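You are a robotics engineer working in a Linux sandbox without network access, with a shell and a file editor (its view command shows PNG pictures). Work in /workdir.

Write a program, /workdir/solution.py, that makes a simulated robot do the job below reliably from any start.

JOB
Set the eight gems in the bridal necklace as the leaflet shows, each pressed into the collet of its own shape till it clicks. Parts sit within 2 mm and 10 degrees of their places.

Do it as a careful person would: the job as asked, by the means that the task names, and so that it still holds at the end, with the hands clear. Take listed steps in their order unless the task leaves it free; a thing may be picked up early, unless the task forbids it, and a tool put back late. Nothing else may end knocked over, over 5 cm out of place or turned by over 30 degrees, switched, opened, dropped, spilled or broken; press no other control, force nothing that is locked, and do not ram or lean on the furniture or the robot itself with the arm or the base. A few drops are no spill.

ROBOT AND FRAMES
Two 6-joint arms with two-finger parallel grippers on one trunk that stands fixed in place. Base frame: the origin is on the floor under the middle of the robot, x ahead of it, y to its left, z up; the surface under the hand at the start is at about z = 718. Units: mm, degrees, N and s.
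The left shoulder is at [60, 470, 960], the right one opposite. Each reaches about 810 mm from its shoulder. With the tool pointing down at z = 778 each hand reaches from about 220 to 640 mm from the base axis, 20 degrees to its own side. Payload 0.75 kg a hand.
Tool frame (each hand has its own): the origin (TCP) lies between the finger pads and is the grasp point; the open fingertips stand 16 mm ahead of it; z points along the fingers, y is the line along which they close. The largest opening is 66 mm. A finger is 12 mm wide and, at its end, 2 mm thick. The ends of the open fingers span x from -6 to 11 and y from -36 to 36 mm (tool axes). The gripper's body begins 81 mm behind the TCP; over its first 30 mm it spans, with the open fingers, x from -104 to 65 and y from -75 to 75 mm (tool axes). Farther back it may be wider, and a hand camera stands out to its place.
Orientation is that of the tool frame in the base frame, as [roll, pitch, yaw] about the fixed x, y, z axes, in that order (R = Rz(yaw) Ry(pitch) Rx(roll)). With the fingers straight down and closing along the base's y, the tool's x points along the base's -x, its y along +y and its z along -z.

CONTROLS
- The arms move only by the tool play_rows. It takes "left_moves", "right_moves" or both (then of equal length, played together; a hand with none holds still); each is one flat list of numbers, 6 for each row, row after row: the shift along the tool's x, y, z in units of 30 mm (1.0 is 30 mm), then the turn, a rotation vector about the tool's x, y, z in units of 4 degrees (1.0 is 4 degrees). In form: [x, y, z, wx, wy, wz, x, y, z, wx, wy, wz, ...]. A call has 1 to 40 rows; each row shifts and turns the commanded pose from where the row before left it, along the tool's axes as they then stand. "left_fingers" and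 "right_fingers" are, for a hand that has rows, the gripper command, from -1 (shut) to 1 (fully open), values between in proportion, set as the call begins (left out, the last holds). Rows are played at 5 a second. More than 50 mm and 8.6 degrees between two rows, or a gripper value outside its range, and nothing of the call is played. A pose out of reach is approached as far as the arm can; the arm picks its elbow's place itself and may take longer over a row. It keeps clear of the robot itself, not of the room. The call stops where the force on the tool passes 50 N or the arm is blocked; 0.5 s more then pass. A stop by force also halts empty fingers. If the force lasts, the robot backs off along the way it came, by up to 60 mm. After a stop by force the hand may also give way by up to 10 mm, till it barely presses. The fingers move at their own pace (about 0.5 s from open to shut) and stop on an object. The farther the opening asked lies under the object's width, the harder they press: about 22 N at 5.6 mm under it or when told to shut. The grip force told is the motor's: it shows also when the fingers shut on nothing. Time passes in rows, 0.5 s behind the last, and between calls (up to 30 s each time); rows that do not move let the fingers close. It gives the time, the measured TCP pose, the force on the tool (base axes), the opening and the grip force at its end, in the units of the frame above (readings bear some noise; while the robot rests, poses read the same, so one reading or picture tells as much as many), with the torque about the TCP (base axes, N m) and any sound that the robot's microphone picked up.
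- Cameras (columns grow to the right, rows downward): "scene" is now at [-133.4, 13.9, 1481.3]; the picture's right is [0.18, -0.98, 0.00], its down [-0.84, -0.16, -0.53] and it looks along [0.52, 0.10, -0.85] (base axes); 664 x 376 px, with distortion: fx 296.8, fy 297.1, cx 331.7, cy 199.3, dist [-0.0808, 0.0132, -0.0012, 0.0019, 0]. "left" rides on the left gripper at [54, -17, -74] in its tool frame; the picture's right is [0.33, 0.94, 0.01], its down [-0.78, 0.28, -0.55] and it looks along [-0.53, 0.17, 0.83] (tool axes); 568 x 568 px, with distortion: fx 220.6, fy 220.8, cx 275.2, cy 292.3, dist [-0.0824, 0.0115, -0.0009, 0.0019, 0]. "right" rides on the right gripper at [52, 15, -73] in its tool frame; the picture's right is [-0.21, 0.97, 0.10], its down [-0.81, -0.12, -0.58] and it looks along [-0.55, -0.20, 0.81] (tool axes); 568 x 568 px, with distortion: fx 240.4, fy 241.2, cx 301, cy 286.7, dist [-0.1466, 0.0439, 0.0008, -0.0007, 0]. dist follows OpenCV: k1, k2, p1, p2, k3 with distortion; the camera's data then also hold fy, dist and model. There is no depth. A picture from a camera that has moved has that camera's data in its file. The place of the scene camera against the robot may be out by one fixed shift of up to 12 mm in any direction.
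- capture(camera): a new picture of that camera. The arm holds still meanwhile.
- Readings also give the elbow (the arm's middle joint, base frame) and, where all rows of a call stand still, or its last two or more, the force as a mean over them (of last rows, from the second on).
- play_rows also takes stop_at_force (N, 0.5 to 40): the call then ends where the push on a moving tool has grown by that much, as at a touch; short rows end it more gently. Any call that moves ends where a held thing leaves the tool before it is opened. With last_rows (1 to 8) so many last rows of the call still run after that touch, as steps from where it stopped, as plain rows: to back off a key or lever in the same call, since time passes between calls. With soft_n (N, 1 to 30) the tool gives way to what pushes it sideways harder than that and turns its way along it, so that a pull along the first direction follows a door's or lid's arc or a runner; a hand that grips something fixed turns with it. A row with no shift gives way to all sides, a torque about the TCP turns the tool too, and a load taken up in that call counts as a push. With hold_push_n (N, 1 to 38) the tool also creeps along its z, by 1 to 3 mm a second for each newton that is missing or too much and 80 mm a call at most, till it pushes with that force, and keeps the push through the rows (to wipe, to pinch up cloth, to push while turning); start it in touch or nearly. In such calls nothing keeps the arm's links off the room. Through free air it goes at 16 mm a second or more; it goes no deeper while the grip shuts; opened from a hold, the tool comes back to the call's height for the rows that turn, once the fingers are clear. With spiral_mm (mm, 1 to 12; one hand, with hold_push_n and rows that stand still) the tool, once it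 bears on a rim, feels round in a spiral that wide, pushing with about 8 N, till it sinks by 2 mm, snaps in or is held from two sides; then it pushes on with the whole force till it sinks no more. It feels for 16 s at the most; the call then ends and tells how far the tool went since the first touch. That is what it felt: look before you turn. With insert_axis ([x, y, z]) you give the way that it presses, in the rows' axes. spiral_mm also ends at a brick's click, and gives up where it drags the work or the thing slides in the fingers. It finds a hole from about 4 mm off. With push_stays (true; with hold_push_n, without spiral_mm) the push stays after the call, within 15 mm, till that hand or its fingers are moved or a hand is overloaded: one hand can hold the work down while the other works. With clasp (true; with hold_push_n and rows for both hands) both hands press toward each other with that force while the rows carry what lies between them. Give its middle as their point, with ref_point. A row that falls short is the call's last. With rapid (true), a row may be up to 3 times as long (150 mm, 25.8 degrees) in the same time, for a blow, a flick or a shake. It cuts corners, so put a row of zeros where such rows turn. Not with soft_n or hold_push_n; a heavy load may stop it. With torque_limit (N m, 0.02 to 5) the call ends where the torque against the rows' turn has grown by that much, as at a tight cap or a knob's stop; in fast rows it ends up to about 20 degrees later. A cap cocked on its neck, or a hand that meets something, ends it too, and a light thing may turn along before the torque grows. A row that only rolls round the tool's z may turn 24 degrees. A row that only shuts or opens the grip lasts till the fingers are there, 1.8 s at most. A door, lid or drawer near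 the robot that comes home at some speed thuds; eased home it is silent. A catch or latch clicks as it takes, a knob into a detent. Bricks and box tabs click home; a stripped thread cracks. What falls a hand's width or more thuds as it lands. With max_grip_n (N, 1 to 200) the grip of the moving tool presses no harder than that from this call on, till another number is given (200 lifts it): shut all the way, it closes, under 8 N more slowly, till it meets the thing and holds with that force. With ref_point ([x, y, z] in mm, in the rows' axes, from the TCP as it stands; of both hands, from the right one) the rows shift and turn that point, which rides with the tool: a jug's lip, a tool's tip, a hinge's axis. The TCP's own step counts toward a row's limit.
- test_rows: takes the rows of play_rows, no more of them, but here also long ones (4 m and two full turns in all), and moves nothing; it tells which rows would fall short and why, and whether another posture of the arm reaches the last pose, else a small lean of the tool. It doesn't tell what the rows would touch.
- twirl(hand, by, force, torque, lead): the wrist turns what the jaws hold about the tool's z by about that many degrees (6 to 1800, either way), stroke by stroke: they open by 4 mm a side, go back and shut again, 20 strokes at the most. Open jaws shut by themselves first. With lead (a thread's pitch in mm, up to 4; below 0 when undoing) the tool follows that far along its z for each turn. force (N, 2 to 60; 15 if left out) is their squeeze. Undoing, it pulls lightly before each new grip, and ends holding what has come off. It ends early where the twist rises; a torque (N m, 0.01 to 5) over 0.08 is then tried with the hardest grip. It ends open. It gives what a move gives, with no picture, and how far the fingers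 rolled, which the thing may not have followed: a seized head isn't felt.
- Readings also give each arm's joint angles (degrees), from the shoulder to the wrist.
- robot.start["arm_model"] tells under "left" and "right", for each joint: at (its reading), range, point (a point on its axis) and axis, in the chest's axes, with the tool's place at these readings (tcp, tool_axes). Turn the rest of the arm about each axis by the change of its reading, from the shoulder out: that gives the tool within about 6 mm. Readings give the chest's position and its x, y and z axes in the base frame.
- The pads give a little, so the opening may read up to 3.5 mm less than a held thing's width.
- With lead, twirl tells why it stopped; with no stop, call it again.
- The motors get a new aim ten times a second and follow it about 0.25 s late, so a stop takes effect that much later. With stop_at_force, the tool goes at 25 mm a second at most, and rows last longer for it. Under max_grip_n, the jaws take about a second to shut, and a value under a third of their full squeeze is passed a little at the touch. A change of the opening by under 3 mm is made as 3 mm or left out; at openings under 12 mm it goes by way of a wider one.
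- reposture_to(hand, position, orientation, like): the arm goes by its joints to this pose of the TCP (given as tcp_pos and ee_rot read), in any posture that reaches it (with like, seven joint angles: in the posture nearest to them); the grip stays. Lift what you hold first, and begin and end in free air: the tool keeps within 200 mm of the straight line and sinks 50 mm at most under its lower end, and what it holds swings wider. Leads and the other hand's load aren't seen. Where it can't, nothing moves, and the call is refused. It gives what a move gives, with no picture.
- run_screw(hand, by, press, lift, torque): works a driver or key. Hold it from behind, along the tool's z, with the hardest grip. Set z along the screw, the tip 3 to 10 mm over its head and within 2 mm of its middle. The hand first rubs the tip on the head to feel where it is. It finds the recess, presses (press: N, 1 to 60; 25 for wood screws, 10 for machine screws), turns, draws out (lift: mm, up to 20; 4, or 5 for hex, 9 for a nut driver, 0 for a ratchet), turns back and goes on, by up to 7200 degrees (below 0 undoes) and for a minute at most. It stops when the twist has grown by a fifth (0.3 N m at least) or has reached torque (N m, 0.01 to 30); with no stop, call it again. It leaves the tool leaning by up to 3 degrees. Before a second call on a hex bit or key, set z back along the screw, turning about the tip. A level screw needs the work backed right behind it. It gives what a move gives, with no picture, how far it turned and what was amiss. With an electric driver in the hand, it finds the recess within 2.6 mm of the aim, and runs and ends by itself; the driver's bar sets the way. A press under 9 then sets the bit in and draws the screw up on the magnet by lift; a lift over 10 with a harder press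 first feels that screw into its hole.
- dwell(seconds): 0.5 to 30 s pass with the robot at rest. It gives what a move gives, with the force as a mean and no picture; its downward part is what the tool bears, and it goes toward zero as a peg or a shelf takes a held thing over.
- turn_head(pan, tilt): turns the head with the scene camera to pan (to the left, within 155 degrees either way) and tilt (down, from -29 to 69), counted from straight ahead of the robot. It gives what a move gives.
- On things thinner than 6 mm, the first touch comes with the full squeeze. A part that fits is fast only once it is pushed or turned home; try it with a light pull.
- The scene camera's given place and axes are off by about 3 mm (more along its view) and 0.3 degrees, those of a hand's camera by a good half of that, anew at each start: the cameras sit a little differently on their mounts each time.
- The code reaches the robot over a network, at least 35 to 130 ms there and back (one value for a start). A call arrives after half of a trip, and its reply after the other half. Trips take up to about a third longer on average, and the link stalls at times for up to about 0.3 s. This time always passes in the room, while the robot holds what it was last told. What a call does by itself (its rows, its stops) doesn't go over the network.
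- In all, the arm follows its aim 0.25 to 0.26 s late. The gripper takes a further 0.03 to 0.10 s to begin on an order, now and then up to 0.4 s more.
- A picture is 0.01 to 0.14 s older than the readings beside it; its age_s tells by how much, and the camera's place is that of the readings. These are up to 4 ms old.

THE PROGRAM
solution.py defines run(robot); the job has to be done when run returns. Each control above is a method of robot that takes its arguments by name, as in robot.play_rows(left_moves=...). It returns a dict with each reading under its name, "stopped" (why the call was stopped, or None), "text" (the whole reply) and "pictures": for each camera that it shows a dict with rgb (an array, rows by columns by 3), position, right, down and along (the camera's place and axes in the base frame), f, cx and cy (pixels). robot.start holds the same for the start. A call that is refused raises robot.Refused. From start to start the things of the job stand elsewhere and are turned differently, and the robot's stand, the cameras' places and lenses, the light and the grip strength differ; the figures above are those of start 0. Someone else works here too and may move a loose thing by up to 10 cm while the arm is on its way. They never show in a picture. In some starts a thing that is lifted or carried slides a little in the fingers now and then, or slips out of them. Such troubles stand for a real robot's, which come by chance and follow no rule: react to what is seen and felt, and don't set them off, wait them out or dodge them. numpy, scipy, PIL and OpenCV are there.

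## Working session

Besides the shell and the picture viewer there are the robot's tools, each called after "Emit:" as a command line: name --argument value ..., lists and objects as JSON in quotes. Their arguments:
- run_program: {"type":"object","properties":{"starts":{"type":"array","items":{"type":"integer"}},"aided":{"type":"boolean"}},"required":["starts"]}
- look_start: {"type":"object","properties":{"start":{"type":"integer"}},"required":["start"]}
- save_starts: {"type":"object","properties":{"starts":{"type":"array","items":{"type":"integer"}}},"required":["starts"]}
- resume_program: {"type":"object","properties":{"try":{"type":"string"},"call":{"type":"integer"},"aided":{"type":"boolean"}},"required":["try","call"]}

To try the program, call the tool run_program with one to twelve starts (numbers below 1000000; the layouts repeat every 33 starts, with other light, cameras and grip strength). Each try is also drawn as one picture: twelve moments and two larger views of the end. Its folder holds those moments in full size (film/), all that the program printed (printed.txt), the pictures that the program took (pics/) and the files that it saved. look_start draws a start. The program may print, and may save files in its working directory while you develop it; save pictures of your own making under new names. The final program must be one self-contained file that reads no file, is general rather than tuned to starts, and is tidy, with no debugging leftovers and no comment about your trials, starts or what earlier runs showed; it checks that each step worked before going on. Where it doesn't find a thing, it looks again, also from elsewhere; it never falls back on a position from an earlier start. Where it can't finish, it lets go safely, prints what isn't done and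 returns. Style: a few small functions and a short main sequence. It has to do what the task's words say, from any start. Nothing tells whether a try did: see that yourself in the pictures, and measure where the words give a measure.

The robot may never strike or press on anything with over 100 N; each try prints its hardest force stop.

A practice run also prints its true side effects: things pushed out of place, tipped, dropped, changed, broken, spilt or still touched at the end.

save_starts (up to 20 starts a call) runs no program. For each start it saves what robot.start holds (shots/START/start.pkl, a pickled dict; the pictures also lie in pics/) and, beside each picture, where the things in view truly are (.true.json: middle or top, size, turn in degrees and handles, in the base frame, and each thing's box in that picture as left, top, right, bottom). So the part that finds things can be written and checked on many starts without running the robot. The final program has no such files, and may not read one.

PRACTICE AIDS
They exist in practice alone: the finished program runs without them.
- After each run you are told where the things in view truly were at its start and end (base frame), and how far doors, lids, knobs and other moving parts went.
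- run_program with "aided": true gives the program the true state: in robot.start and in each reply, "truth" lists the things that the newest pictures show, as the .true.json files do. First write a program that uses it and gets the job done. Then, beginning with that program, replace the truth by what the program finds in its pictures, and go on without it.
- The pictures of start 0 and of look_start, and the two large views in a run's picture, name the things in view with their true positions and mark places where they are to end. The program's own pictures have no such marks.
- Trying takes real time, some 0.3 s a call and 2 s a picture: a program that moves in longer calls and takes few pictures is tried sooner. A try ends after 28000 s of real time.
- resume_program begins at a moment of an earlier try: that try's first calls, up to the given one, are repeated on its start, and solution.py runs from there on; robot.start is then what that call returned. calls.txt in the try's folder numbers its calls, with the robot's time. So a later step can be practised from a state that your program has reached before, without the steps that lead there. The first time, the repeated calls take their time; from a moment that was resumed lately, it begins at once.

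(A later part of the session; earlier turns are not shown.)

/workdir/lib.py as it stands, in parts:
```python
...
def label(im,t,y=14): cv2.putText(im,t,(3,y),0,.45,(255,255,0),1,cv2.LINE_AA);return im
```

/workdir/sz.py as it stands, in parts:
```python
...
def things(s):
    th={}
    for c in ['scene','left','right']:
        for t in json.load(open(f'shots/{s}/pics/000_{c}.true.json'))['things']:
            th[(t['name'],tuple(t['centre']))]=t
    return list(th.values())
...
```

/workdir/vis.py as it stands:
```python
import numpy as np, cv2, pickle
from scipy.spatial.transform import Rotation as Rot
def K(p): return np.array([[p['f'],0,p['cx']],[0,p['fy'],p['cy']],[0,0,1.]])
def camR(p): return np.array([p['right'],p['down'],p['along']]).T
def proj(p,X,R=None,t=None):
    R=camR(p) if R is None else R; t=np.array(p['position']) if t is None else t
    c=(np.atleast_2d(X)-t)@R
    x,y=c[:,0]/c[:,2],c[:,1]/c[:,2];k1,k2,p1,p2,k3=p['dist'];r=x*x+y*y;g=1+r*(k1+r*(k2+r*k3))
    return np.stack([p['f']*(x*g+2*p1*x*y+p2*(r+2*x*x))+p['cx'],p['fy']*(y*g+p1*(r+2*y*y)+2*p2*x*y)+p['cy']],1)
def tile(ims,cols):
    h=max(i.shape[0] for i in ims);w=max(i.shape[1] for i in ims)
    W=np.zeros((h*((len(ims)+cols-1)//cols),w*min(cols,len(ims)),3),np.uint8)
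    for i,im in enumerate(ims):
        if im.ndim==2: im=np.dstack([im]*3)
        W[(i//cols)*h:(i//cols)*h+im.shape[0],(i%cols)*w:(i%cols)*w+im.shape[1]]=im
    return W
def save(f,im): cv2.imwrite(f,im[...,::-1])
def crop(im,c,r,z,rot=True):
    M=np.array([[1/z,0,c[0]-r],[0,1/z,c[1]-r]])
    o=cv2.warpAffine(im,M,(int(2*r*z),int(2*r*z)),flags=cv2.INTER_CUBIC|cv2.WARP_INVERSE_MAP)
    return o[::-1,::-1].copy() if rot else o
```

```bash
cd /workdir && cat src/d_block.py src/e_gem.py kin.py lib.py sz.py
```

```text
# ---------------------------------------------------------------- seeing the block

GOLD_EDGES = np.concatenate(
    [at_height(along_sides(outline, 3.5), PLATE_Z) for outline in (COLLAR, PENDANT)]
    + [at_height(along_sides(hole[::-1], 2.3), RIM_Z) for hole in HOLES])
BLOCK_EDGES = along_sides(BLOCK[::-1].astype(float), 7)


def block_pattern(yaw, size, cell):
    """The brightness of the block from above, and which cells belong to it."""
    half = int(195 / cell)
    pattern = np.zeros((2 * half + 1,) * 2, np.uint8)
    layers = [(grown(BLOCK, 12), 250), (BLOCK, 20), (COLLAR, 220), (PENDANT, 220)]
    for outline, shade in layers + [(hole, 70) for hole in HOLES]:
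        corners = apply(flat(0, 0, 0, yaw), at_height(outline, 0))[:, :2] * size / cell + half
        cv2.fillPoly(pattern, [(corners * 16).round().astype(np.int32)], shade, shift=4)
    return cv2.GaussianBlur(pattern / 200, (0, 0), 0.8), pattern > 0


def detail(image, valid, width):
    """An image less most of its local mean."""
    weight = cv2.GaussianBlur(np.float32(valid), (0, 0), width) + 1e-3
    mean = cv2.GaussianBlur(np.float32(image * valid), (0, 0), width) / weight
    return image - 0.8 * mean - 0.2 * image[valid].mean()


def search_block(view, guess, shift, yaws, cell):
    """The pose near a guess at which the block's pattern matches best."""
    steps = np.arange(-int((195 + shift) / cell), int((195 + shift) / cell) + 1) * cell
    colours, valid = view.from_above(guess, steps, steps, PLATE_Z)
    if not valid.any():
        return guess
    image = detail(np.log(colours[..., 1] + 15), valid, 14 / cell)
    tries = []
    for yaw, size in itertools.product(yaws, (0.92, 0.96, 1, 1.04, 1.08)):
        pattern, inside = block_pattern(yaw, size, cell)
        score = masked_match(image, valid, detail(pattern, inside, 14 / cell), inside)
        _, best, _, place = cv2.minMaxLoc(score)
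        tries.append((best, *((np.array(place) - len(score) // 2) * cell), yaw, size))
    _, x, y, yaw, size = max(tries)
    return scaled(guess @ flat(x, y, PLATE_Z, yaw), 1 / size) @ flat(0, 0, -PLATE_Z)


def block_edges(pose, sharp_only):
    """Points on the block's edges as this pose shows them, and their brighter sides."""
    eye = inv(pose)[:3, 3]
    gold = GOLD_EDGES
    if sharp_only:
        gold = gold[((eye[:2] - gold[:, :2]) * gold[:, 2:4]).sum(1) > -0.05 * eye[2]]
    outside = ((eye[:2] - BLOCK_EDGES[:, :2]) * BLOCK_EDGES[:, 2:]).sum(1)
    rim = BLOCK_SIDE[((BLOCK_SIDE[:, 0] - outside[:, None]) / (eye[2] - BLOCK_SIDE[:, 1])).argmax(1)]
    outline = np.c_[BLOCK_EDGES[:, :2] + rim[:, :1] * BLOCK_EDGES[:, 2:], rim[:, 1]]
    return np.r_[gold[:, [0, 1, 4]], outline], at_height(np.r_[gold[:, 2:4], BLOCK_EDGES[:, 2:]], 0)


def find_pearls(view, pose):
    """The seed pearls that show near their expected places, and their pixels."""
    sight = unit(PEARLS - inv(pose)[:3, 3])
    across = unit(np.cross(sight, (0, 1, 0)))
    up = np.cross(sight, across)
    a, b = np.meshgrid(*[np.linspace(-6, 6, 25)] * 2)
    patches = PEARLS[:, None, None] + a[..., None] * across[:, None, None] + b[..., None] * up[:, None, None]
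    shade = 16 * np.sqrt(sample(view.rgb, view.pixels(pose, patches))[..., 2])
    spot = ndimage.gaussian_filter(shade, (0, 2, 2)) - ndimage.gaussian_filter(shade, (0, 3.4, 3.4))
    n = np.arange(len(PEARLS))
    i, j = np.divmod(np.where(np.hypot(a, b) < 2.8, spot, -99).reshape(len(n), -1).argmax(1), 25)
    peak = spot[n, i, j]
    da = a[i, j] + 0.5 * peak_offset(spot[n, i, j - 1], peak, spot[n, i, j + 1])
    db = b[i, j] + 0.5 * peak_offset(spot[n, i - 1, j], peak, spot[n, i + 1, j])
    apart = norm(np.gradient(view.pixels(pose, PEARLS), axis=0), axis=1) > 5
    found = view.shows(pose, PEARLS) & apart & (peak > 6) & (np.hypot(da, db) < 2.2)
    return PEARLS[found], view.pixels(pose, PEARLS + da[:, None] * across + db[:, None] * up)[found]


def fit_block(view, pose):
    """Refines the block's pose in the camera's axes; also gives the share of edges that agree."""
    for reach in (10, 7, 5, 3, 2.5, 2.5):
        points, sides = block_edges(pose, reach < 4)
        visible = view.shows(pose, points)
        if visible.sum() < 50:
            return pose, 0
        points, sides = points[visible], sides[visible]
        pixels, normals = picture_normals(view, pose, points, np.cross(sides, (0, 0, 1)), sides)
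        steps = np.arange(-reach, reach + 0.01, 0.5)
        green = sample(view.rgb, pixels[:, None] + steps[:, None] * normals[:, None])[..., 1]
        offsets, strength = strongest(ndimage.gaussian_filter1d(green, 1, order=1, mode="nearest"), steps, 2)
        found = strength > 0
        edges = pixels + offsets[:, None] * normals
        pearls, spots = find_pearls(view, pose) if reach < 4 else (PEARLS[:0], np.zeros((0, 2)))

        def misfit(x):
            moved = pose @ frame(x[:3], rot(x[3:6]))
            across = ((view.pixels(moved, points) - edges) * normals).sum(1) + x[6] - 0.2
            return np.r_[across[found], (view.pixels(moved, pearls) - spots).ravel()]

        x = robust_fit(misfit, [10, 10, 10, 2, 2, 4, 0.1], max(0.35, reach / 4 - 0.5))
        agreeing = (abs(misfit(x)[:found.sum()]) < 0.8).sum() / len(points)
        pose = pose @ frame(x[:3], rot(x[3:6]))
    return pose, agreeing


def see_block(view, guess, shift=25, turn=6):
    """The block's pose in the camera's axes, or None where it does not show well enough."""
    pose, agreeing = fit_block(view, guess)
    if agreeing < 0.75:
        cell = 1.5 if shift < 50 else 3
        found = search_block(view, guess, shift, np.arange(-turn, turn + 1, 2 * cell), cell)
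        if cell > 2:
            found = search_block(view, found, 10, (-3, 0, 3), 1.5)
        again = fit_block(view, fit_block(view, found)[0])
        pose, agreeing = max((pose, agreeing), again, key=lambda fit: fit[1])
    view.agreeing = agreeing  #DEV
    return pose if agreeing > 0.6 else None


# ---------------------------------------------------------------- seeing a gem

def gem_facets(kind):
    """Corner numbers of each facet, anticlockwise as seen from outside."""
    rings = np.arange(len(GEM_RINGS) * len(kind.outline)).reshape(len(GEM_RINGS), -1)
    after = np.roll(rings, -1, 1)
    sides = np.stack([rings[:-1], after[:-1], after[1:], rings[1:]], -1).reshape(-1, 4)
    return list(sides) + [rings[-1], rings[0, ::-1]]


def depth_inside(polygon, pixels):
    """How far each pixel lies inside each side of a polygon that faces the camera."""
    along = unit(np.roll(polygon, -1, 0) - polygon)
    inward = np.c_[along[:, 1], -along[:, 0]]
    return np.float32(inward @ pixels.T - (inward * polygon).sum(1)[:, None])


def cover(polygon, pixels, blur):
    return (0.5 + 0.5 * np.tanh(depth_inside(polygon, pixels) / blur)).prod(0)


def fit_gem(view, kind, guess, spreads, blurs=(3, 2, 1.5, 1.3, 1.3)):
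    """Fits a gem of evenly coloured facets to the picture.

    spreads: how far it may be shifted along and turned about its own axes.
    Gives its pose in the camera's axes and the share of the contrast left unexplained.
    """
    corners, x, spreads = gem_corners(kind), np.zeros(6), np.array(spreads, float)

    def pose_at(x):
        return guess @ flat(0, 0, 6) @ frame(x[:3], rot(x[3:])) @ flat(0, 0, -6)

    for blur in blurs:
        seen = view.pixels(pose_at(x), corners)
        rim = cv2.convexHull(np.float32(seen), clockwise=True, returnPoints=False).ravel()
        facets = [f for f in gem_facets(kind) if cv2.contourArea(np.float32(seen[f]), True) < -0.3]
        low, high = seen.min(0).astype(int) - 8, seen.max(0).astype(int) + 9
        pixels = np.mgrid[low[0]:high[0], low[1]:high[1]].reshape(2, -1).T
        away = -depth_inside(seen[rim], pixels).min(0)
        used = (away < 1.5 + 2 * blur) & (sample(view.free, pixels) > 0.99)
        if used.sum() < 0.6 * (away < 0).sum() + 20:
            return guess, 1
        pixels, away = pixels[used], away[used]
        softened = cv2.GaussianBlur(view.rgb, (0, 0), 0.8 * np.sqrt(blur ** 2 - 1.29 ** 2))
        colours = sample(softened, pixels)
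        bearing = np.degrees(np.arctan2(*(pixels - seen.mean(0)).T))
        sectors = np.maximum(0, 1 - abs(wrap(bearing - np.arange(0, 360, 18)[:, None])) / 18)

        def layers(x):
            at = view.pixels(pose_at(x), corners)
            body = cover(at[rim], pixels, blur)
            parts = np.array([cover(at[f], pixels, blur) for f in facets]) + 1e-9
            return np.r_[parts * (body / parts.sum(0)), np.r_[sectors, [away / 4]] * (1 - body)].T

        basis, weight = layers(x), np.ones((len(pixels), 1))
        colours -= colours.mean(0)
        for _ in range(2):
            solver = np.linalg.solve(basis.T @ (basis * weight) + 0.05 * np.eye(basis.shape[1]),
                                     (basis * weight).T)
            paint = solver @ colours
            error = basis @ paint - colours
            noise = np.median(norm(error, axis=1)) + 0.5
            weight = 1 / (1 + (norm(error, axis=1, keepdims=True) / (4 * noise)) ** 2)
        slopes = [(layers(x + step) - basis) @ paint / 0.02 for step in 0.02 * np.eye(6)]
        slopes = np.array([((s - basis @ (solver @ s)) * np.sqrt(weight)).ravel() for s in slopes])
        prior = (4 * noise / spreads) ** 2
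        x -= np.linalg.solve(slopes @ slopes.T + np.diag(prior),
                             slopes @ (error * np.sqrt(weight)).ravel() + prior * x)
    view.last = pixels, basis @ paint, colours, error  #DEV
    return pose_at(x), norm(error) / norm(colours)


import numpy as np, os, pickle
from scipy.spatial.transform import Rotation as Rot
def rot(v): return Rot.from_rotvec(v,degrees=True).as_matrix()
def rotvec(R): return Rot.from_matrix(R).as_rotvec(degrees=True)
def frame(R=np.eye(3),p=(0,0,0)):
    T=np.eye(4);T[:3,:3]=R;T[:3,3]=p;return T
inv=np.linalg.inv
J6=[0,1,3,4,5,6]
class Kin:
    def __init__(s,start,h):
        m=start['arm_model'][h];s.q0=np.array(m['at'])[J6];s.pt=np.array(m['point'])[J6]+start['chest position'];s.ax=np.array(m['axis'])[J6];s.ax/=np.linalg.norm(s.ax,axis=1)[:,None]
        s.T0=frame(Rot.from_matrix(np.array(m['tool_axes']).T).as_matrix(),np.array(m['tcp'])+start['chest position'])
    def fk(s,q,jac=False):
        T=np.eye(4);A=[];P=[]
        for R,a,p in zip(rot(s.ax*(q-s.q0)[:,None]),s.ax,s.pt):
            A.append(T[:3,:3]@a);P.append(T[:3,:3]@p+T[:3,3]);T=T@frame(R,p-R@p)
        T=T@s.T0
        if jac: A=np.array(A);return T,np.r_[np.radians(np.cross(A,T[:3,3]-P)).T,A.T]
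        return T
    def ik(s,T,q):
        q=np.array(q,float)
        for i in range(40):
            F,J=s.fk(q,True);e=np.r_[T[:3,3]-F[:3,3],rotvec(T[:3,:3]@F[:3,:3].T)]
            d=np.linalg.solve(J,e);q+=d*min(1,15/(abs(d).max()+1e-9))
            if abs(e).max()<1e-4: break
        return q
def pose(r,h): return frame(Rot.from_euler('xyz',r[h+'_ee_rot'],degrees=True).as_matrix(),r[h+'_tcp_pos'])
def down(yaw=0,pitch=0):
    return (Rot.from_euler('z',yaw,degrees=True)*Rot.from_euler('y',-pitch,degrees=True)*Rot.from_euler('xyz',[180,0,180],degrees=True)).as_matrix()
LOG=[]
class Arm:
    def __init__(s,robot,h):
        s.robot=robot;s.h=h;s.T=pose(robot.start,h);s.r=robot.start;s.k=Kin(robot.start,h);s.q=s.k.q0.copy()
    def play(s,Ts,tag='',**kw):
        rows=[]
        for T in Ts:
            D=inv(s.T)@T;rows+=list(D[:3,3]/30)+list(rotvec(D[:3,:3])/4);s.T=T;s.q=s.k.ik(T,s.q)
        s.r=r=s.robot.play_rows(**{s.h+'_moves':[float(v) for v in rows]},**kw)
        s.qm=s.k.ik(pose(r,s.h),np.array(r[s.h+'_joint angles'])[J6])
        LOG.append(dict(h=s.h,tag=tag,qc=s.q.copy(),qm=s.qm,T=s.T,r={k:v for k,v in r.items() if k!='pictures'}))
        if r['stopped']: print(r['text'])
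        return r
    def go(s,p,R,step=35,hold=0,**kw):
        p=np.array(p,float);p0=s.T[:3,3];R0=s.T[:3,:3];rv=rotvec(R0.T@R)
        n=int(max(1,np.ceil(np.linalg.norm(p-p0)/step),np.ceil(np.linalg.norm(rv)/7)))
        return s.play([frame(R0@rot(rv*f),p0+(p-p0)*f) for f in list(np.arange(1,n+1)/n)+[1]*hold],**kw)
    def goq(s,qs,**kw): return s.play([s.k.fk(q) for q in qs],**kw)
    def cap(s):
        r=s.robot.capture(camera=s.h);[l for l in LOG if l['h']==s.h][-1]['pic']=r['pictures'][s.h];return r
import glob,pickle,json,time,os,sys
for _f in sorted(glob.glob('/workdir/src/*.py')): exec(compile(open(_f).read(),_f,'exec'))
from vis import tile,save,crop
np.set_printoptions(suppress=True,linewidth=200,precision=2)
def tcp(r,h): return frame(r[h+'_tcp_pos'],Rotation.from_euler('xyz',r[h+'_ee_rot'],degrees=True).as_matrix())
def mkview(pic,r,h):
    v=View(pic);v.tool=inv(v.read)@tcp(r,h)
    for f in finger_corners(r[h+'_finger_gap']): v.hide(v.tool,f,5)
    return v
def draw_gem(v,kind,P,r=42,z=4.5,rgb=None):
    c=v.pixels(P,np.array([[0,0,6.]]))[0];im=crop((v.rgb if rgb is None else rgb).astype(np.uint8),c,r,z,False);s=(v.pixels(P,gem_corners(kind))-c+r)*z
    for f in gem_facets(kind):
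        if cv2.contourArea(np.float32(s[f]),True)<0:
            for p in s[f]: cv2.circle(im,tuple((p*16).round().astype(int)),20,(0,0,255),-1,cv2.LINE_AA,4)
    return im[::-1,::-1].copy()
def label(im,t,y=14): cv2.putText(im,t,(3,y),0,.45,(255,255,0),1,cv2.LINE_AA);return im
import json,numpy as np
from scipy.optimize import linprog
D={}
def things(s):
    th={}
    for c in ['scene','left','right']:
        for t in json.load(open(f'shots/{s}/pics/000_{c}.true.json'))['things']:
            th[(t['name'],tuple(t['centre']))]=t
    return list(th.values())
if __name__=='__main__':
  for s in range(33):
    T=things(s);b=[t for t in T if 'block' in t['name']][0]
    sc=(b['size'][0]/250+b['size'][1]/225)/2
    for t in T: D.setdefault(t['name'],[]).append((np.array(t['size']),sc))
  for k,v in D.items():
    lo=np.max([(a-.5)/s for a,s in v],0);hi=np.min([(a+.5)/s for a,s in v],0)
    print(k,lo.round(2),hi.round(2))
```

```bash
cd /workdir && tail -n +50 solution.py; cat vis.py; cat start0/pics/000_right.json | head -50; python3 -c "
import json
for t in json.load(open('shots/0/pics/000_scene.true.json'))['things']: print(t)
"; ls runs runs/005_start0; cat t5.py
```

```text
def run(robot):
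    L,R=Arm(robot,'left'),Arm(robot,'right')
    L.go([330,330,1000],down())
    R.go([410,-20,800],down(30,10))
    q0=R.q.copy();v=np.array([1,1,-1,1,1,1.])
    for i in range(8):
        R.goq([q0-v*a for a in(1,2,2.5,2.5,2.5,2,1.5,1,.5,0)],tag='rep')
        R.goq([q0]*4,tag='wait')
    for i in range(6):
        R.goq([q0-v*a for a in(1,2,2.5,2.5,2.5,2,1.5,1,.7,.5,.35,.25,.18,.12,.08,.05,.03,.01,0,0)],tag='slow')
    for i in range(8): R.goq([q0+v*1e-4*(i+1)],tag='tiny')
    for i in range(20): R.goq([q0+v*.02*(i+1)]*2,tag='small')
    q0=R.q.copy()
    for i in range(12): R.goq([q0+np.array([0,.2,0,0,0,0])*(i+1)]*2,tag='shoulder')
    pickle.dump((LOG,robot.start),open('log.pkl','wb'))
import numpy as np, cv2, pickle
from scipy.spatial.transform import Rotation as Rot
def K(p): return np.array([[p['f'],0,p['cx']],[0,p['fy'],p['cy']],[0,0,1.]])
def camR(p): return np.array([p['right'],p['down'],p['along']]).T
def proj(p,X,R=None,t=None):
    R=camR(p) if R is None else R; t=np.array(p['position']) if t is None else t
    c=(np.atleast_2d(X)-t)@R
    x,y=c[:,0]/c[:,2],c[:,1]/c[:,2];k1,k2,p1,p2,k3=p['dist'];r=x*x+y*y;g=1+r*(k1+r*(k2+r*k3))
    return np.stack([p['f']*(x*g+2*p1*x*y+p2*(r+2*x*x))+p['cx'],p['fy']*(y*g+p1*(r+2*y*y)+2*p2*x*y)+p['cy']],1)
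def tile(ims,cols):
    h=max(i.shape[0] for i in ims);w=max(i.shape[1] for i in ims)
    W=np.zeros((h*((len(ims)+cols-1)//cols),w*min(cols,len(ims)),3),np.uint8)
    for i,im in enumerate(ims):
        if im.ndim==2: im=np.dstack([im]*3)
        W[(i//cols)*h:(i//cols)*h+im.shape[0],(i%cols)*w:(i%cols)*w+im.shape[1]]=im
    return W
def save(f,im): cv2.imwrite(f,im[...,::-1])
def crop(im,c,r,z,rot=True):
    M=np.array([[1/z,0,c[0]-r],[0,1/z,c[1]-r]])
    o=cv2.warpAffine(im,M,(int(2*r*z),int(2*r*z)),flags=cv2.INTER_CUBIC|cv2.WARP_INVERSE_MAP)
    return o[::-1,::-1].copy() if rot else o
{"position": [269.6, -130.9, 1078.8], "right": [0.2073, 0.9719, -0.1114], "down": [0.8144, -0.1083, 0.5701], "along": [0.542, -0.2089, -0.814], "f": 240.4, "cx": 301.0, "cy": 286.7, "fy": 241.2, "dist": [-0.1466, 0.0439, 0.0008, -0.0007, 0], "model": "radial", "age_s": 0.036}{'name': 'oval gem', 'centre': [507.0, 188.0, 724.0], 'size': [28.0, 20.0, 12.0], 'yaw': 64.0, 'tilt': 0, 'foot_top_z': [718.0, 730.0], 'box': [312, 146, 319, 152]}
{'name': 'drop gem', 'centre': [440.0, -264.0, 724.0], 'size': [21.0, 30.0, 12.0], 'yaw': 7.0, 'tilt': 0, 'foot_top_z': [718.0, 730.0], 'box': [448, 182, 458, 190]}
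{'name': 'round gem', 'centre': [440.0, 281.0, 724.0], 'size': [20.0, 20.0, 12.0], 'yaw': -122.0, 'tilt': 0, 'foot_top_z': [718.0, 730.0], 'box': [280, 157, 287, 163]}
{'name': 'round gem', 'centre': [580.0, 188.0, 724.0], 'size': [20.0, 20.0, 12.0], 'yaw': 172.0, 'tilt': 0, 'foot_top_z': [718.0, 730.0], 'box': [317, 131, 323, 136]}
{'name': 'square gem', 'centre': [513.0, -144.0, 724.0], 'size': [18.0, 18.0, 12.0], 'yaw': -154.0, 'tilt': 0, 'foot_top_z': [718.0, 730.0], 'box': [412, 159, 419, 165]}
{'name': 'square gem', 'centre': [590.0, 116.0, 724.0], 'size': [18.0, 18.0, 12.0], 'yaw': 71.0, 'tilt': 0, 'foot_top_z': [718.0, 730.0], 'box': [337, 131, 344, 137]}
{'name': 'small round gem', 'centre': [381.0, -196.0, 724.0], 'size': [15.0, 15.0, 12.0], 'yaw': -145.0, 'tilt': 0, 'foot_top_z': [718.0, 730.0]}
{'name': 'small round gem', 'centre': [264.0, -181.0, 724.0], 'size': [15.0, 15.0, 12.0], 'yaw': -171.0, 'tilt': 0, 'foot_top_z': [718.0, 730.0], 'box': [421, 229, 428, 235]}
{'name': 'necklace setting block', 'centre': [427.0, 39.0, 733.0], 'size': [242.0, 218.0, 30.0], 'yaw': -93.0, 'tilt': 0, 'foot_top_z': [718.0, 749.0], 'box': [310, 140, 399, 212]}
runs:
002_start1
004_start0
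005_start0
006_start0
007_start0
008_start0

runs/005_start0:
calls.txt
film
film.png
log.pkl
pics
printed.txt
solution.py
exec(open('t4.py').read().split('descend([1.3')[0])
raw={i:np.float32(L[i][2]['rgb']) for i in V}
rings([1.6,8.5,10.8,.8,.5,12.3,1,1])
KINDS[1]=KINDS[1]._replace(outline=KINDS[1].outline+[0,2.4]);cost(None,True);cost(None,True)
for g in(1,1.6,2.2):
    for i in V: V[i].rgb=cv2.GaussianBlur(255*(raw[i]/255)**g,(0,0),.6)
    print(g,cost())
ims=[]
for i,k,P in S:
  if i in(15,17,24,33):
    v=V[i];v.rgb=cv2.GaussianBlur(raw[i],(0,0),.6);P,e=fit_gem(v,KINDS[k],P,[3,3,3,3,3,5],(1.5,1.3,1.3,1.3))
    px,m,c,err=v.last;c0=v.pixels(P,np.array([[0,0,6.]]))[0].round().astype(int)
    a=raw[i];b=a*0;b[px[:,1],px[:,0]]=m+v.rgb[px[:,1],px[:,0]]-c;d=a*0+128;d[px[:,1],px[:,0]]-=3*err
    ims+=[cv2.resize(np.clip(x[c0[1]-34:c0[1]+34,c0[0]-34:c0[0]+34],0,255).astype(np.uint8)[::-1,::-1],None,fx=4.5,fy=4.5,interpolation=0) for x in(a,b,d)]
save('pics/m1.png',tile(ims,6))
```

View /workdir/start0/pics/000_scene.png

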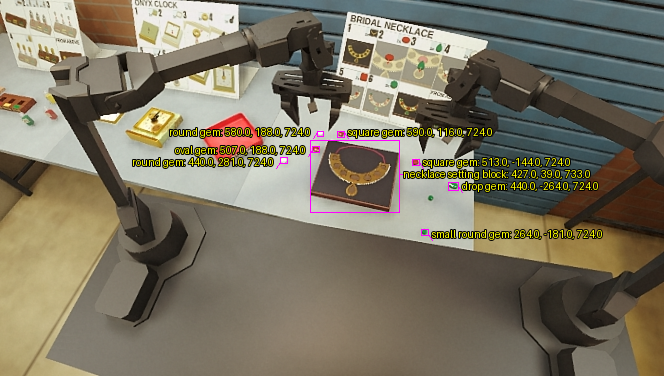

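```bash
cd /workdir && export OMP_NUM_THREADS=1 && cat > t6.py <<'E'
from lib import *
ims=[]
for s in range(33):
    st=pickle.load(open(f'shots/{s}/start.pkl','rb'))
    n=0
    for c in('left','right'):
        for t in json.load(open(f'shots/{s}/pics/000_{c}.true.json'))['things']:
            if t['name']=='round gem' and 'box' in t and n<2:
                b=t['box'];n+=1
                ims.append(label(crop(st['pictures'][c]['rgb'],((b[0]+b[2])/2,(b[1]+b[3])/2),24,3),f'{s}{c[0]}'))
save('pics/m1.png',tile(ims,10));print(len(ims))
E
python3 t6.py
```

```text
64
```

View /workdir/pics/m1.png

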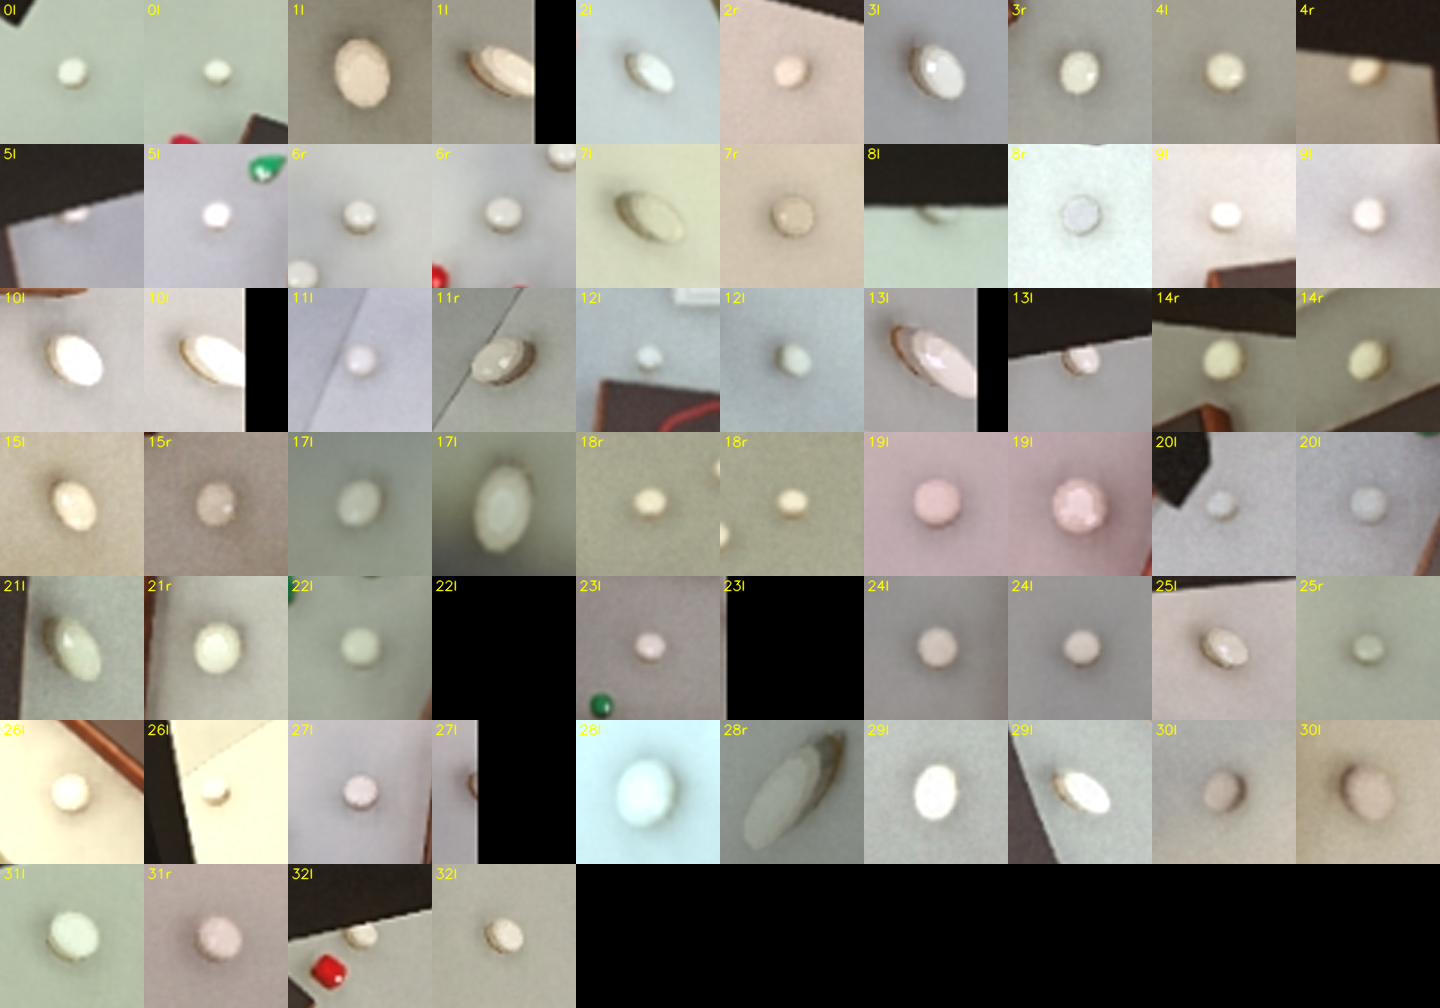

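Emit:
save_starts --starts '[33,34,35,66,67,68]'

```text
shots/33: start.pkl, pics/000_scene.true.json, pics/000_right.true.json, pics/000_left.true.json
shots/34: start.pkl, pics/000_scene.true.json, pics/000_right.true.json, pics/000_left.true.json
shots/35: start.pkl, pics/000_scene.true.json, pics/000_right.true.json, pics/000_left.true.json
shots/66: start.pkl, pics/000_scene.true.json, pics/000_right.true.json, pics/000_left.true.json
shots/67: start.pkl, pics/000_scene.true.json, pics/000_right.true.json, pics/000_left.true.json
shots/68: start.pkl, pics/000_scene.true.json, pics/000_right.true.json, pics/000_left.true.json
```

```bash
cd /workdir && export OMP_NUM_THREADS=1 && python3 -c "
from sz import *
for s in (0,33,66,1,34,67,2,35,68):
    print(s,[(t['name'][:5],[int(v) for v in t['centre']],int(t['yaw']),int(t['size'][0])) for t in sorted(things(s),key=lambda t:(t['name'],t['centre']))])
"
```

```text
0 [('drop ', [440, -264, 724], 7, 21), ('neckl', [427, 39, 733], -93, 242), ('oval ', [507, 188, 724], 64, 28), ('round', [440, 281, 724], -122, 20), ('round', [580, 188, 724], 172, 20), ('small', [264, -181, 724], -171, 15), ('small', [381, -196, 724], -145, 15), ('squar', [513, -144, 724], -154, 18), ('squar', [590, 116, 724], 71, 18)]
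33 [('drop ', [440, -264, 724], 7, 21), ('neckl', [427, 39, 733], -93, 242), ('oval ', [507, 188, 724], 64, 28), ('round', [440, 281, 724], -122, 20), ('round', [580, 188, 724], 172, 20), ('scrap', [494, 484, 733], -43, 166), ('small', [264, -181, 724], -171, 15), ('small', [381, -196, 724], -145, 15), ('squar', [513, -144, 724], -154, 18), ('squar', [590, 116, 724], 71, 18)]
66 [('drop ', [441, -264, 724], 7, 21), ('neckl', [427, 39, 733], -93, 242), ('oval ', [507, 188, 724], 64, 28), ('round', [440, 281, 724], -122, 20), ('round', [580, 188, 724], 172, 20), ('small', [264, -181, 724], -171, 15), ('small', [381, -196, 724], -145, 15), ('squar', [513, -144, 724], -154, 18), ('squar', [590, 116, 724], 71, 18)]
1 [('drop ', [440, 291, 725], 79, 23), ('leafl', [738, 76, 856], -80, 433), ('neckl', [481, 130, 735], -79, 261), ('oval ', [418, -203, 725], -85, 31), ('round', [324, 117, 725], 157, 21), ('round', [519, -171, 725], 0, 21), ('small', [468, 351, 725], -26, 17), ('squar', [421, -64, 725], -89, 20), ('squar', [452, 442, 725], -142, 20)]
34 [('drop ', [440, 291, 725], 79, 23), ('neckl', [481, 130, 735], -79, 261), ('oval ', [418, -203, 725], -85, 31), ('round', [324, 117, 725], 157, 21), ('round', [519, -171, 725], 0, 21), ('small', [468, 351, 725], -26, 17), ('small', [609, -64, 725], -47, 17), ('squar', [421, -64, 725], -89, 20), ('squar', [452, 442, 725], -142, 20)]
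67 [('drop ', [440, 291, 725], 79, 23), ('leafl', [738, 76, 856], -80, 433), ('neckl', [481, 130, 735], -79, 261), ('oval ', [418, -203, 725], -85, 31), ('round', [324, 117, 725], 157, 21), ('round', [519, -171, 725], 0, 21), ('small', [468, 351, 725], -26, 17), ('squar', [421, -64, 725], -89, 20), ('squar', [452, 442, 725], -142, 20)]
2 [('drop ', [306, 126, 725], -65, 20), ('leafl', [741, -117, 855], -86, 431), ('neckl', [364, -81, 733], -87, 234), ('oval ', [426, -324, 725], 20, 28), ('round', [419, -380, 725], -84, 19), ('round', [550, -156, 725], -164, 19), ('scrap', [453, 359, 733], -91, 162), ('small', [267, 76, 725], 88, 15), ('small', [395, 166, 725], 175, 15), ('squar', [451, 72, 725], -131, 18), ('squar', [500, 12, 725], 45, 18)]
35 [('drop ', [306, 126, 725], -65, 20), ('leafl', [741, -117, 855], -86, 431), ('neckl', [364, -81, 733], -87, 234), ('oval ', [426, -324, 725], 20, 28), ('round', [419, -380, 725], -84, 19), ('round', [550, -156, 725], -164, 19), ('scrap', [453, 359, 733], -91, 162), ('small', [267, 76, 725], 88, 15), ('small', [395, 166, 725], 175, 15), ('squar', [451, 72, 725], -131, 18), ('squar', [500, 12, 725], 45, 18)]
68 [('drop ', [306, 126, 725], -65, 20), ('neckl', [364, -81, 733], -87, 234), ('oval ', [426, -324, 725], 20, 28), ('round', [419, -379, 725], -84, 19), ('round', [550, -156, 725], -164, 19), ('scrap', [453, 360, 733], -91, 162), ('small', [267, 76, 725], 88, 15), ('small', [394, 166, 725], 175, 15), ('squar', [451, 72, 725], -131, 18), ('squar', [500, 12, 725], 45, 18)]
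```

```bash
cd /workdir && export OMP_NUM_THREADS=1 && python3 -c "
import pickle,numpy as np
np.set_printoptions(suppress=True,linewidth=200,precision=3)
st=pickle.load(open('shots/0/start.pkl','rb'))
for h in('left','right'):
  for k,v in st['arm_model'][h].items(): print(h,k,np.array(v).tolist())
print([k for k in st])
L,st=pickle.load(open('runs/008_start0/log.pkl','rb'))
print(L[3]['r'])
for l in L[1:18]: print(l['tag'],l['qm']-l['qc'],np.array(l['r']['right_tcp_pos'])-l['T'][:3,3])
"; cat runs/005_start0/calls.txt | tail -5; cat runs/005_start0/printed.txt | tail -20
```

```text
left at [51.44, 13.49, 0.01, 77.59, 0.13, 89.8, 51.17]
left range [[-175.0, 175.0], [-104.0, 70.0], [0.0, 0.0], [2.0, 178.0], [-175.0, 175.0], [-105.0, 126.0], [-175.0, 175.0]]
left point [[60.0, 470.0, -48.1], [60.0, 470.0, 0.0], [60.0, 470.0, 0.0], [139.7, 370.0, 277.8], [264.4, 213.6, 274.0], [326.7, 135.4, 272.1], [325.5, 136.5, 167.4]]
left axis [[0.0, 0.0, -1.0], [0.782, 0.6233, 0.0], [0.0, 0.0, 0.0], [0.782, 0.6233, 0.0], [-0.6232, 0.7818, 0.019], [0.7819, 0.6234, -0.0023], [0.0114, -0.0106, 0.9999]]
left slides [False, False, False, False, False, False, False]
left tcp [324.5, 137.6, 72.4]
left tool_axes [[-0.9999, 0.0039, 0.0107], [0.004, 0.9999, 0.0106], [-0.0106, 0.0106, -0.9999]]
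right at [51.19, 12.28, 0.0, 84.64, -0.02, 84.0, 50.86]
right range [[-175.0, 175.0], [-104.0, 70.0], [0.0, 0.0], [2.0, 178.0], [-175.0, 175.0], [-105.0, 126.0], [-175.0, 175.0]]
right point [[60.0, -470.0, -48.0], [60.0, -470.0, 0.0], [60.0, -470.0, 0.0], [136.5, -375.0, 280.5], [260.9, -220.3, 256.4], [323.1, -142.9, 244.4], [322.1, -144.2, 139.6]]
right axis [[0.0, 0.0, 1.0], [-0.7792, 0.6268, 0.0], [0.0, 0.0, 0.0], [-0.7792, 0.6268, 0.0], [0.6222, 0.7735, -0.1204], [-0.7792, 0.6268, -0.0003], [-0.0098, -0.0127, -0.9999]]
right slides [False, False, False, False, False, False, False]
right tcp [321.2, -145.4, 44.6]
right tool_axes [[-0.9999, -0.0049, 0.0091], [-0.005, 0.9999, -0.0126], [-0.009, -0.0127, -0.9999]]
['stopped', 'text', 'time', 'left_tcp_pos', 'left_ee_rot', 'left_force', 'left_wrist_torque', 'left_finger_gap', 'left_finger_force', 'left_joint angles', 'left_elbow', 'right_tcp_pos', 'right_ee_rot', 'right_force', 'right_wrist_torque', 'right_finger_gap', 'right_finger_force', 'right_joint angles', 'right_elbow', 'chest position', 'chest axes', 'head pan, tilt', 'pictures', 'arm_model']
{'stopped': None, 'text': "time: 8.0\nleft_tcp_pos: [329.2, 328.5, 997.4]\nleft_ee_rot: [-179.9, -0.7, -179.8]\nleft_force: [8.7, -4.2, 2.2]\nleft_mean force: [7.94, -4.36, 2.27]\nleft_wrist_torque: [0.22, 0.2, -0.02]\nleft_finger_gap: 66.0\nleft_finger_force: 0.0\nleft_joint angles: [27.4, -8.6, 0.0, 111.7, 0.4, 77.4, 27.5]\nleft_elbow: [73.1, 462.8, 1266.0]\nright_tcp_pos: [411.9, -21.5, 801.1]\nright_ee_rot: [-179.6, 9.9, -149.8]\nright_force: [-7.7, -9.8, 1.5]\nright_mean force: [-7.18, -10.08, 1.47]\nright_wrist_torque: [0.11, -0.18, 0.09]\nright_finger_gap: 66.0\nright_finger_force: 0.0\nright_joint angles: [53.4, 48.2, 0.0, 64.9, -5.0, 58.1, 25.5]\nright_elbow: [217.0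, -259.0, 1116.1]\nright joints allow a turn about the tool's z of: [150.0, -200.0]\nchest position: [0.0, -0.1, 960.0]\nchest axes: [[1.0, 0.0, 0.0], [0.0, 1.0, 0.0], [0.0, 0.0, 1.0]]\nhead pan, tilt: [10.7, 58.3]", 'time': 8.0, 'left_tcp_pos': [329.2, 328.5, 997.4], 'left_ee_rot': [-179.9, -0.7, -179.8], 'left_force': [8.7, -4.2, 2.2], 'left_mean force': [7.94, -4.36, 2.27], 'left_wrist_torque': [0.22, 0.2, -0.02], 'left_finger_gap': 66.0, 'left_finger_force': 0.0, 'left_joint angles': [27.4, -8.6, 0.0, 111.7, 0.4, 77.4, 27.5], 'left_elbow': [73.1, 462.8, 1266.0], 'right_tcp_pos': [411.9, -21.5, 801.1], 'right_ee_rot': [-179.6, 9.9, -149.8], 'right_force': [-7.7, -9.8, 1.5], 'right_mean force': [-7.18, -10.08, 1.47], 'right_wrist_torque': [0.11, -0.18, 0.09], 'right_finger_gap': 66.0, 'right_finger_force': 0.0, 'right_joint angles': [53.4, 48.2, 0.0, 64.9, -5.0, 58.1, 25.5], 'right_elbow': [217.0, -259.0, 1116.1], "right joints allow a turn about the tool's z of": [150.0, -200.0], 'chest position': [0.0, -0.1, 960.0], 'chest axes': [[1.0, 0.0, 0.0], [0.0, 1.0, 0.0], [0.0, 0.0, 1.0]], 'head pan, tilt': [10.7, 58.3], 'truth': [{'name': 'oval gem', 'centre': [507.0, 188.0, 724.0], 'size': [28.0, 20.0, 12.0], 'yaw': 64.0, 'tilt': 0, 'foot_top_z': [718.0, 730.0]}, {'name': 'drop gem', 'centre': [440.0, -264.0, 724.0], 'size': [21.0, 30.0, 12.0], 'yaw': 7.0, 'tilt': 0, 'foot_top_z': [718.0, 730.0]}, {'name': 'round gem', 'centre': [440.0, 281.0, 724.0], 'size': [20.0, 20.0, 12.0], 'yaw': -122.0, 'tilt': 0, 'foot_top_z': [718.0, 730.0]}, {'name': 'round gem', 'centre': [580.0, 188.0, 724.0], 'size': [20.0, 20.0, 12.0], 'yaw': 172.0, 'tilt': 0, 'foot_top_z': [718.0, 730.0]}, {'name': 'square gem', 'centre': [513.0, -144.0, 724.0], 'size': [18.0, 18.0, 12.0], 'yaw': -154.0, 'tilt':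 0, 'foot_top_z': [718.0, 730.0]}, {'name': 'square gem', 'centre': [590.0, 116.0, 724.0], 'size': [18.0, 18.0, 12.0], 'yaw': 71.0, 'tilt': 0, 'foot_top_z': [718.0, 730.0]}, {'name': 'small round gem', 'centre': [381.0, -196.0, 724.0], 'size': [15.0, 15.0, 12.0], 'yaw': -145.0, 'tilt': 0, 'foot_top_z': [718.0, 730.0]}, {'name': 'small round gem', 'centre': [264.0, -181.0, 724.0], 'size': [15.0, 15.0, 12.0], 'yaw': -171.0, 'tilt': 0, 'foot_top_z': [718.0, 730.0]}, {'name': 'necklace setting block', 'centre': [427.0, 39.0, 733.0], 'size': [242.0, 218.0, 30.0], 'yaw': -93.0, 'tilt': 0, 'foot_top_z': [718.0, 749.0]}, {'name': 'scrap tray', 'centre': [494.0, 484.0, 733.0], 'size': [166.0, 166.0, 30.0], 'yaw': -43.0, 'tilt': 0, 'foot_top_z': [718.0, 748.0]}, {'name': 'leaflet', 'centre': [773.0, -60.0, 860.0], 'size': [449.0, 206.0, 283.0], 'yaw': -101.0, 'tilt': 0, 'foot_top_z': [718.0, 1002.0]}]}
 [-0.114 -0.772  1.042 -0.178  0.244  0.395] [-1.3 -4.6  2. ]
rep [-0.147  0.053 -0.344 -0.297  0.526 -0.205] [ 1.9 -1.5  1.1]
wait [-0.147  0.053 -0.344 -0.297  0.526 -0.205] [ 1.9 -1.5  1.1]
rep [-0.159 -0.308  0.295 -0.249 -0.108 -0.22 ] [ 1.6 -1.7  1.6]
wait [-0.172 -0.277  0.22  -0.193  0.024 -0.266] [ 1.5 -1.8  1.6]
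rep [ 0.063 -0.398  0.408 -0.505 -0.027  0.138] [ 0.1 -1.3  1.9]
wait [ 0.054 -0.469  0.504 -0.31  -0.132  0.124] [-0.3 -1.   2.1]
rep [ 0.009 -0.354  0.288 -0.458  0.142  0.152] [ 0.4 -1.6  2. ]
wait [ 0.    -0.226  0.06  -0.451  0.242  0.132] [ 0.8 -1.2  1.9]
rep [-0.145 -0.357  0.535 -0.281 -0.29  -0.076] [ 1.2 -2.1  0.9]
wait [-0.139 -0.351  0.525 -0.301 -0.277  0.038] [ 1.2 -2.1  0.9]
rep [-0.058 -0.394  0.351 -0.425 -0.117 -0.027] [ 1.2 -1.4  2.2]
wait [-0.036 -0.307  0.376 -0.295 -0.173  0.03 ] [ 0.6 -1.2  1.2]
rep [-0.014 -0.443  0.717 -0.451 -0.43   0.054] [ 0.4 -1.8  0.9]
wait [-0.008 -0.426  0.684 -0.451 -0.413  0.059] [ 0.4 -1.7  0.9]
rep [-0.078 -0.254  0.241 -0.534  0.119  0.013] [ 1.3 -2.2  1.3]
wait [-0.098 -0.21   0.142 -0.475  0.262 -0.044] [ 1.3 -2.3  1.3]
129 92.6 s test_rows
130 96.0 s play_rows
131 96.1 s capture
132 96.2 s test_rows
133 99.4 s play_rows
   test: every row is in reach
right t 78.4 cmd [ 513. -144.  790.] err [-2.3  0.2  1.6] [0.1 0.2 0.2] F [-12.6, -8.1, 1.7] None [35.8, 52.8, 0.0, 57.3, 0.3, 70.1, 35.4] {}
   test: every row is in reach
right t 79.5 cmd [ 513. -144.  748.] err [0.1 1.6 6.3] [ 0.4 -0.1 -0.2] F [2.0, 0.8, 3.4] None [35.8, 56.7, 0.0, 57.0, 0.3, 66.0, 35.8] {}
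   test: every row is in reach
right t 81.2 cmd [ 513. -144.  748.] err [ -3.   -2.9 -11. ] [-0.5  1.4 -0.8] F [9.4, 9.1, -7.3] None [42.6, 47.9, 0.0, 85.2, -39.4, 31.9, 74.4] {}
   test: every row is in reach
right t 84.6 cmd [ 513. -144.  748.] err [-1.7 -0.6  2.1] [ 0.3  0.4 -0.4] F [-13.1, -8.2, 2.7] None [35.7, 56.9, 0.0, 57.5, 0.4, 65.8, -44.2] {}
   test: every row is in reach
right t 86.4 cmd [ 513. -144.  748.] err [ -4.6  -0.2 -11.6] [-0.6  1.1  0.4] F [11.4, 5.9, -8.1] None [26.4, 49.5, 0.0, 84.4, 51.0, 36.5, -93.2] {}
   test: every row is in reach
right t 88.2 cmd [ 513. -144.  790.] err [-1.3  0.4  0.9] [ 0.6  0.3 -0.2] F [-11.9, -9.8, 2.0] None [35.6, 52.9, 0.0, 57.2, 0.6, 69.9, -44.4] {}
   test: every row is in reach
right t 90.5 cmd [420. -40. 790.] err [-1.3 -0.6  2.2] [-0.   0.2  0.3] F [-10.7, -11.7, 1.6] None [50.1, 53.5, 0.0, 55.6, 0.1, 71.0, 19.8] {}
   test: every row is in reach
right t 92.5 cmd [380. -20. 790.] err [ 0.7 -0.8  2.2] [-0.3 -0.3  0. ] F [-13.8, -15.1, 1.2] None [49.2, 66.0, 0.0, 33.0, 14.7, 94.2, 48.6] {}
   test: every row is in reach
right t 96.0 cmd [400.   0. 850.] err [  0.   -3.1 -13.2] [-1.2  1.  -0.5] F [15.6, 20.0, -2.1] None [53.9, 57.6, 0.0, 38.9, 0.0, 85.0, -35.6] {}
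   test: every row is in reach
right t 99.4 cmd [ 330. -330. 1000.] err [ 0.9  1.5 -0.9] [0.4 0.1 0.2] F [7.1, 3.9, 1.5] None [27.3, -8.8, 0.0, 111.7, 0.4, 77.1, 26.9] {}
```

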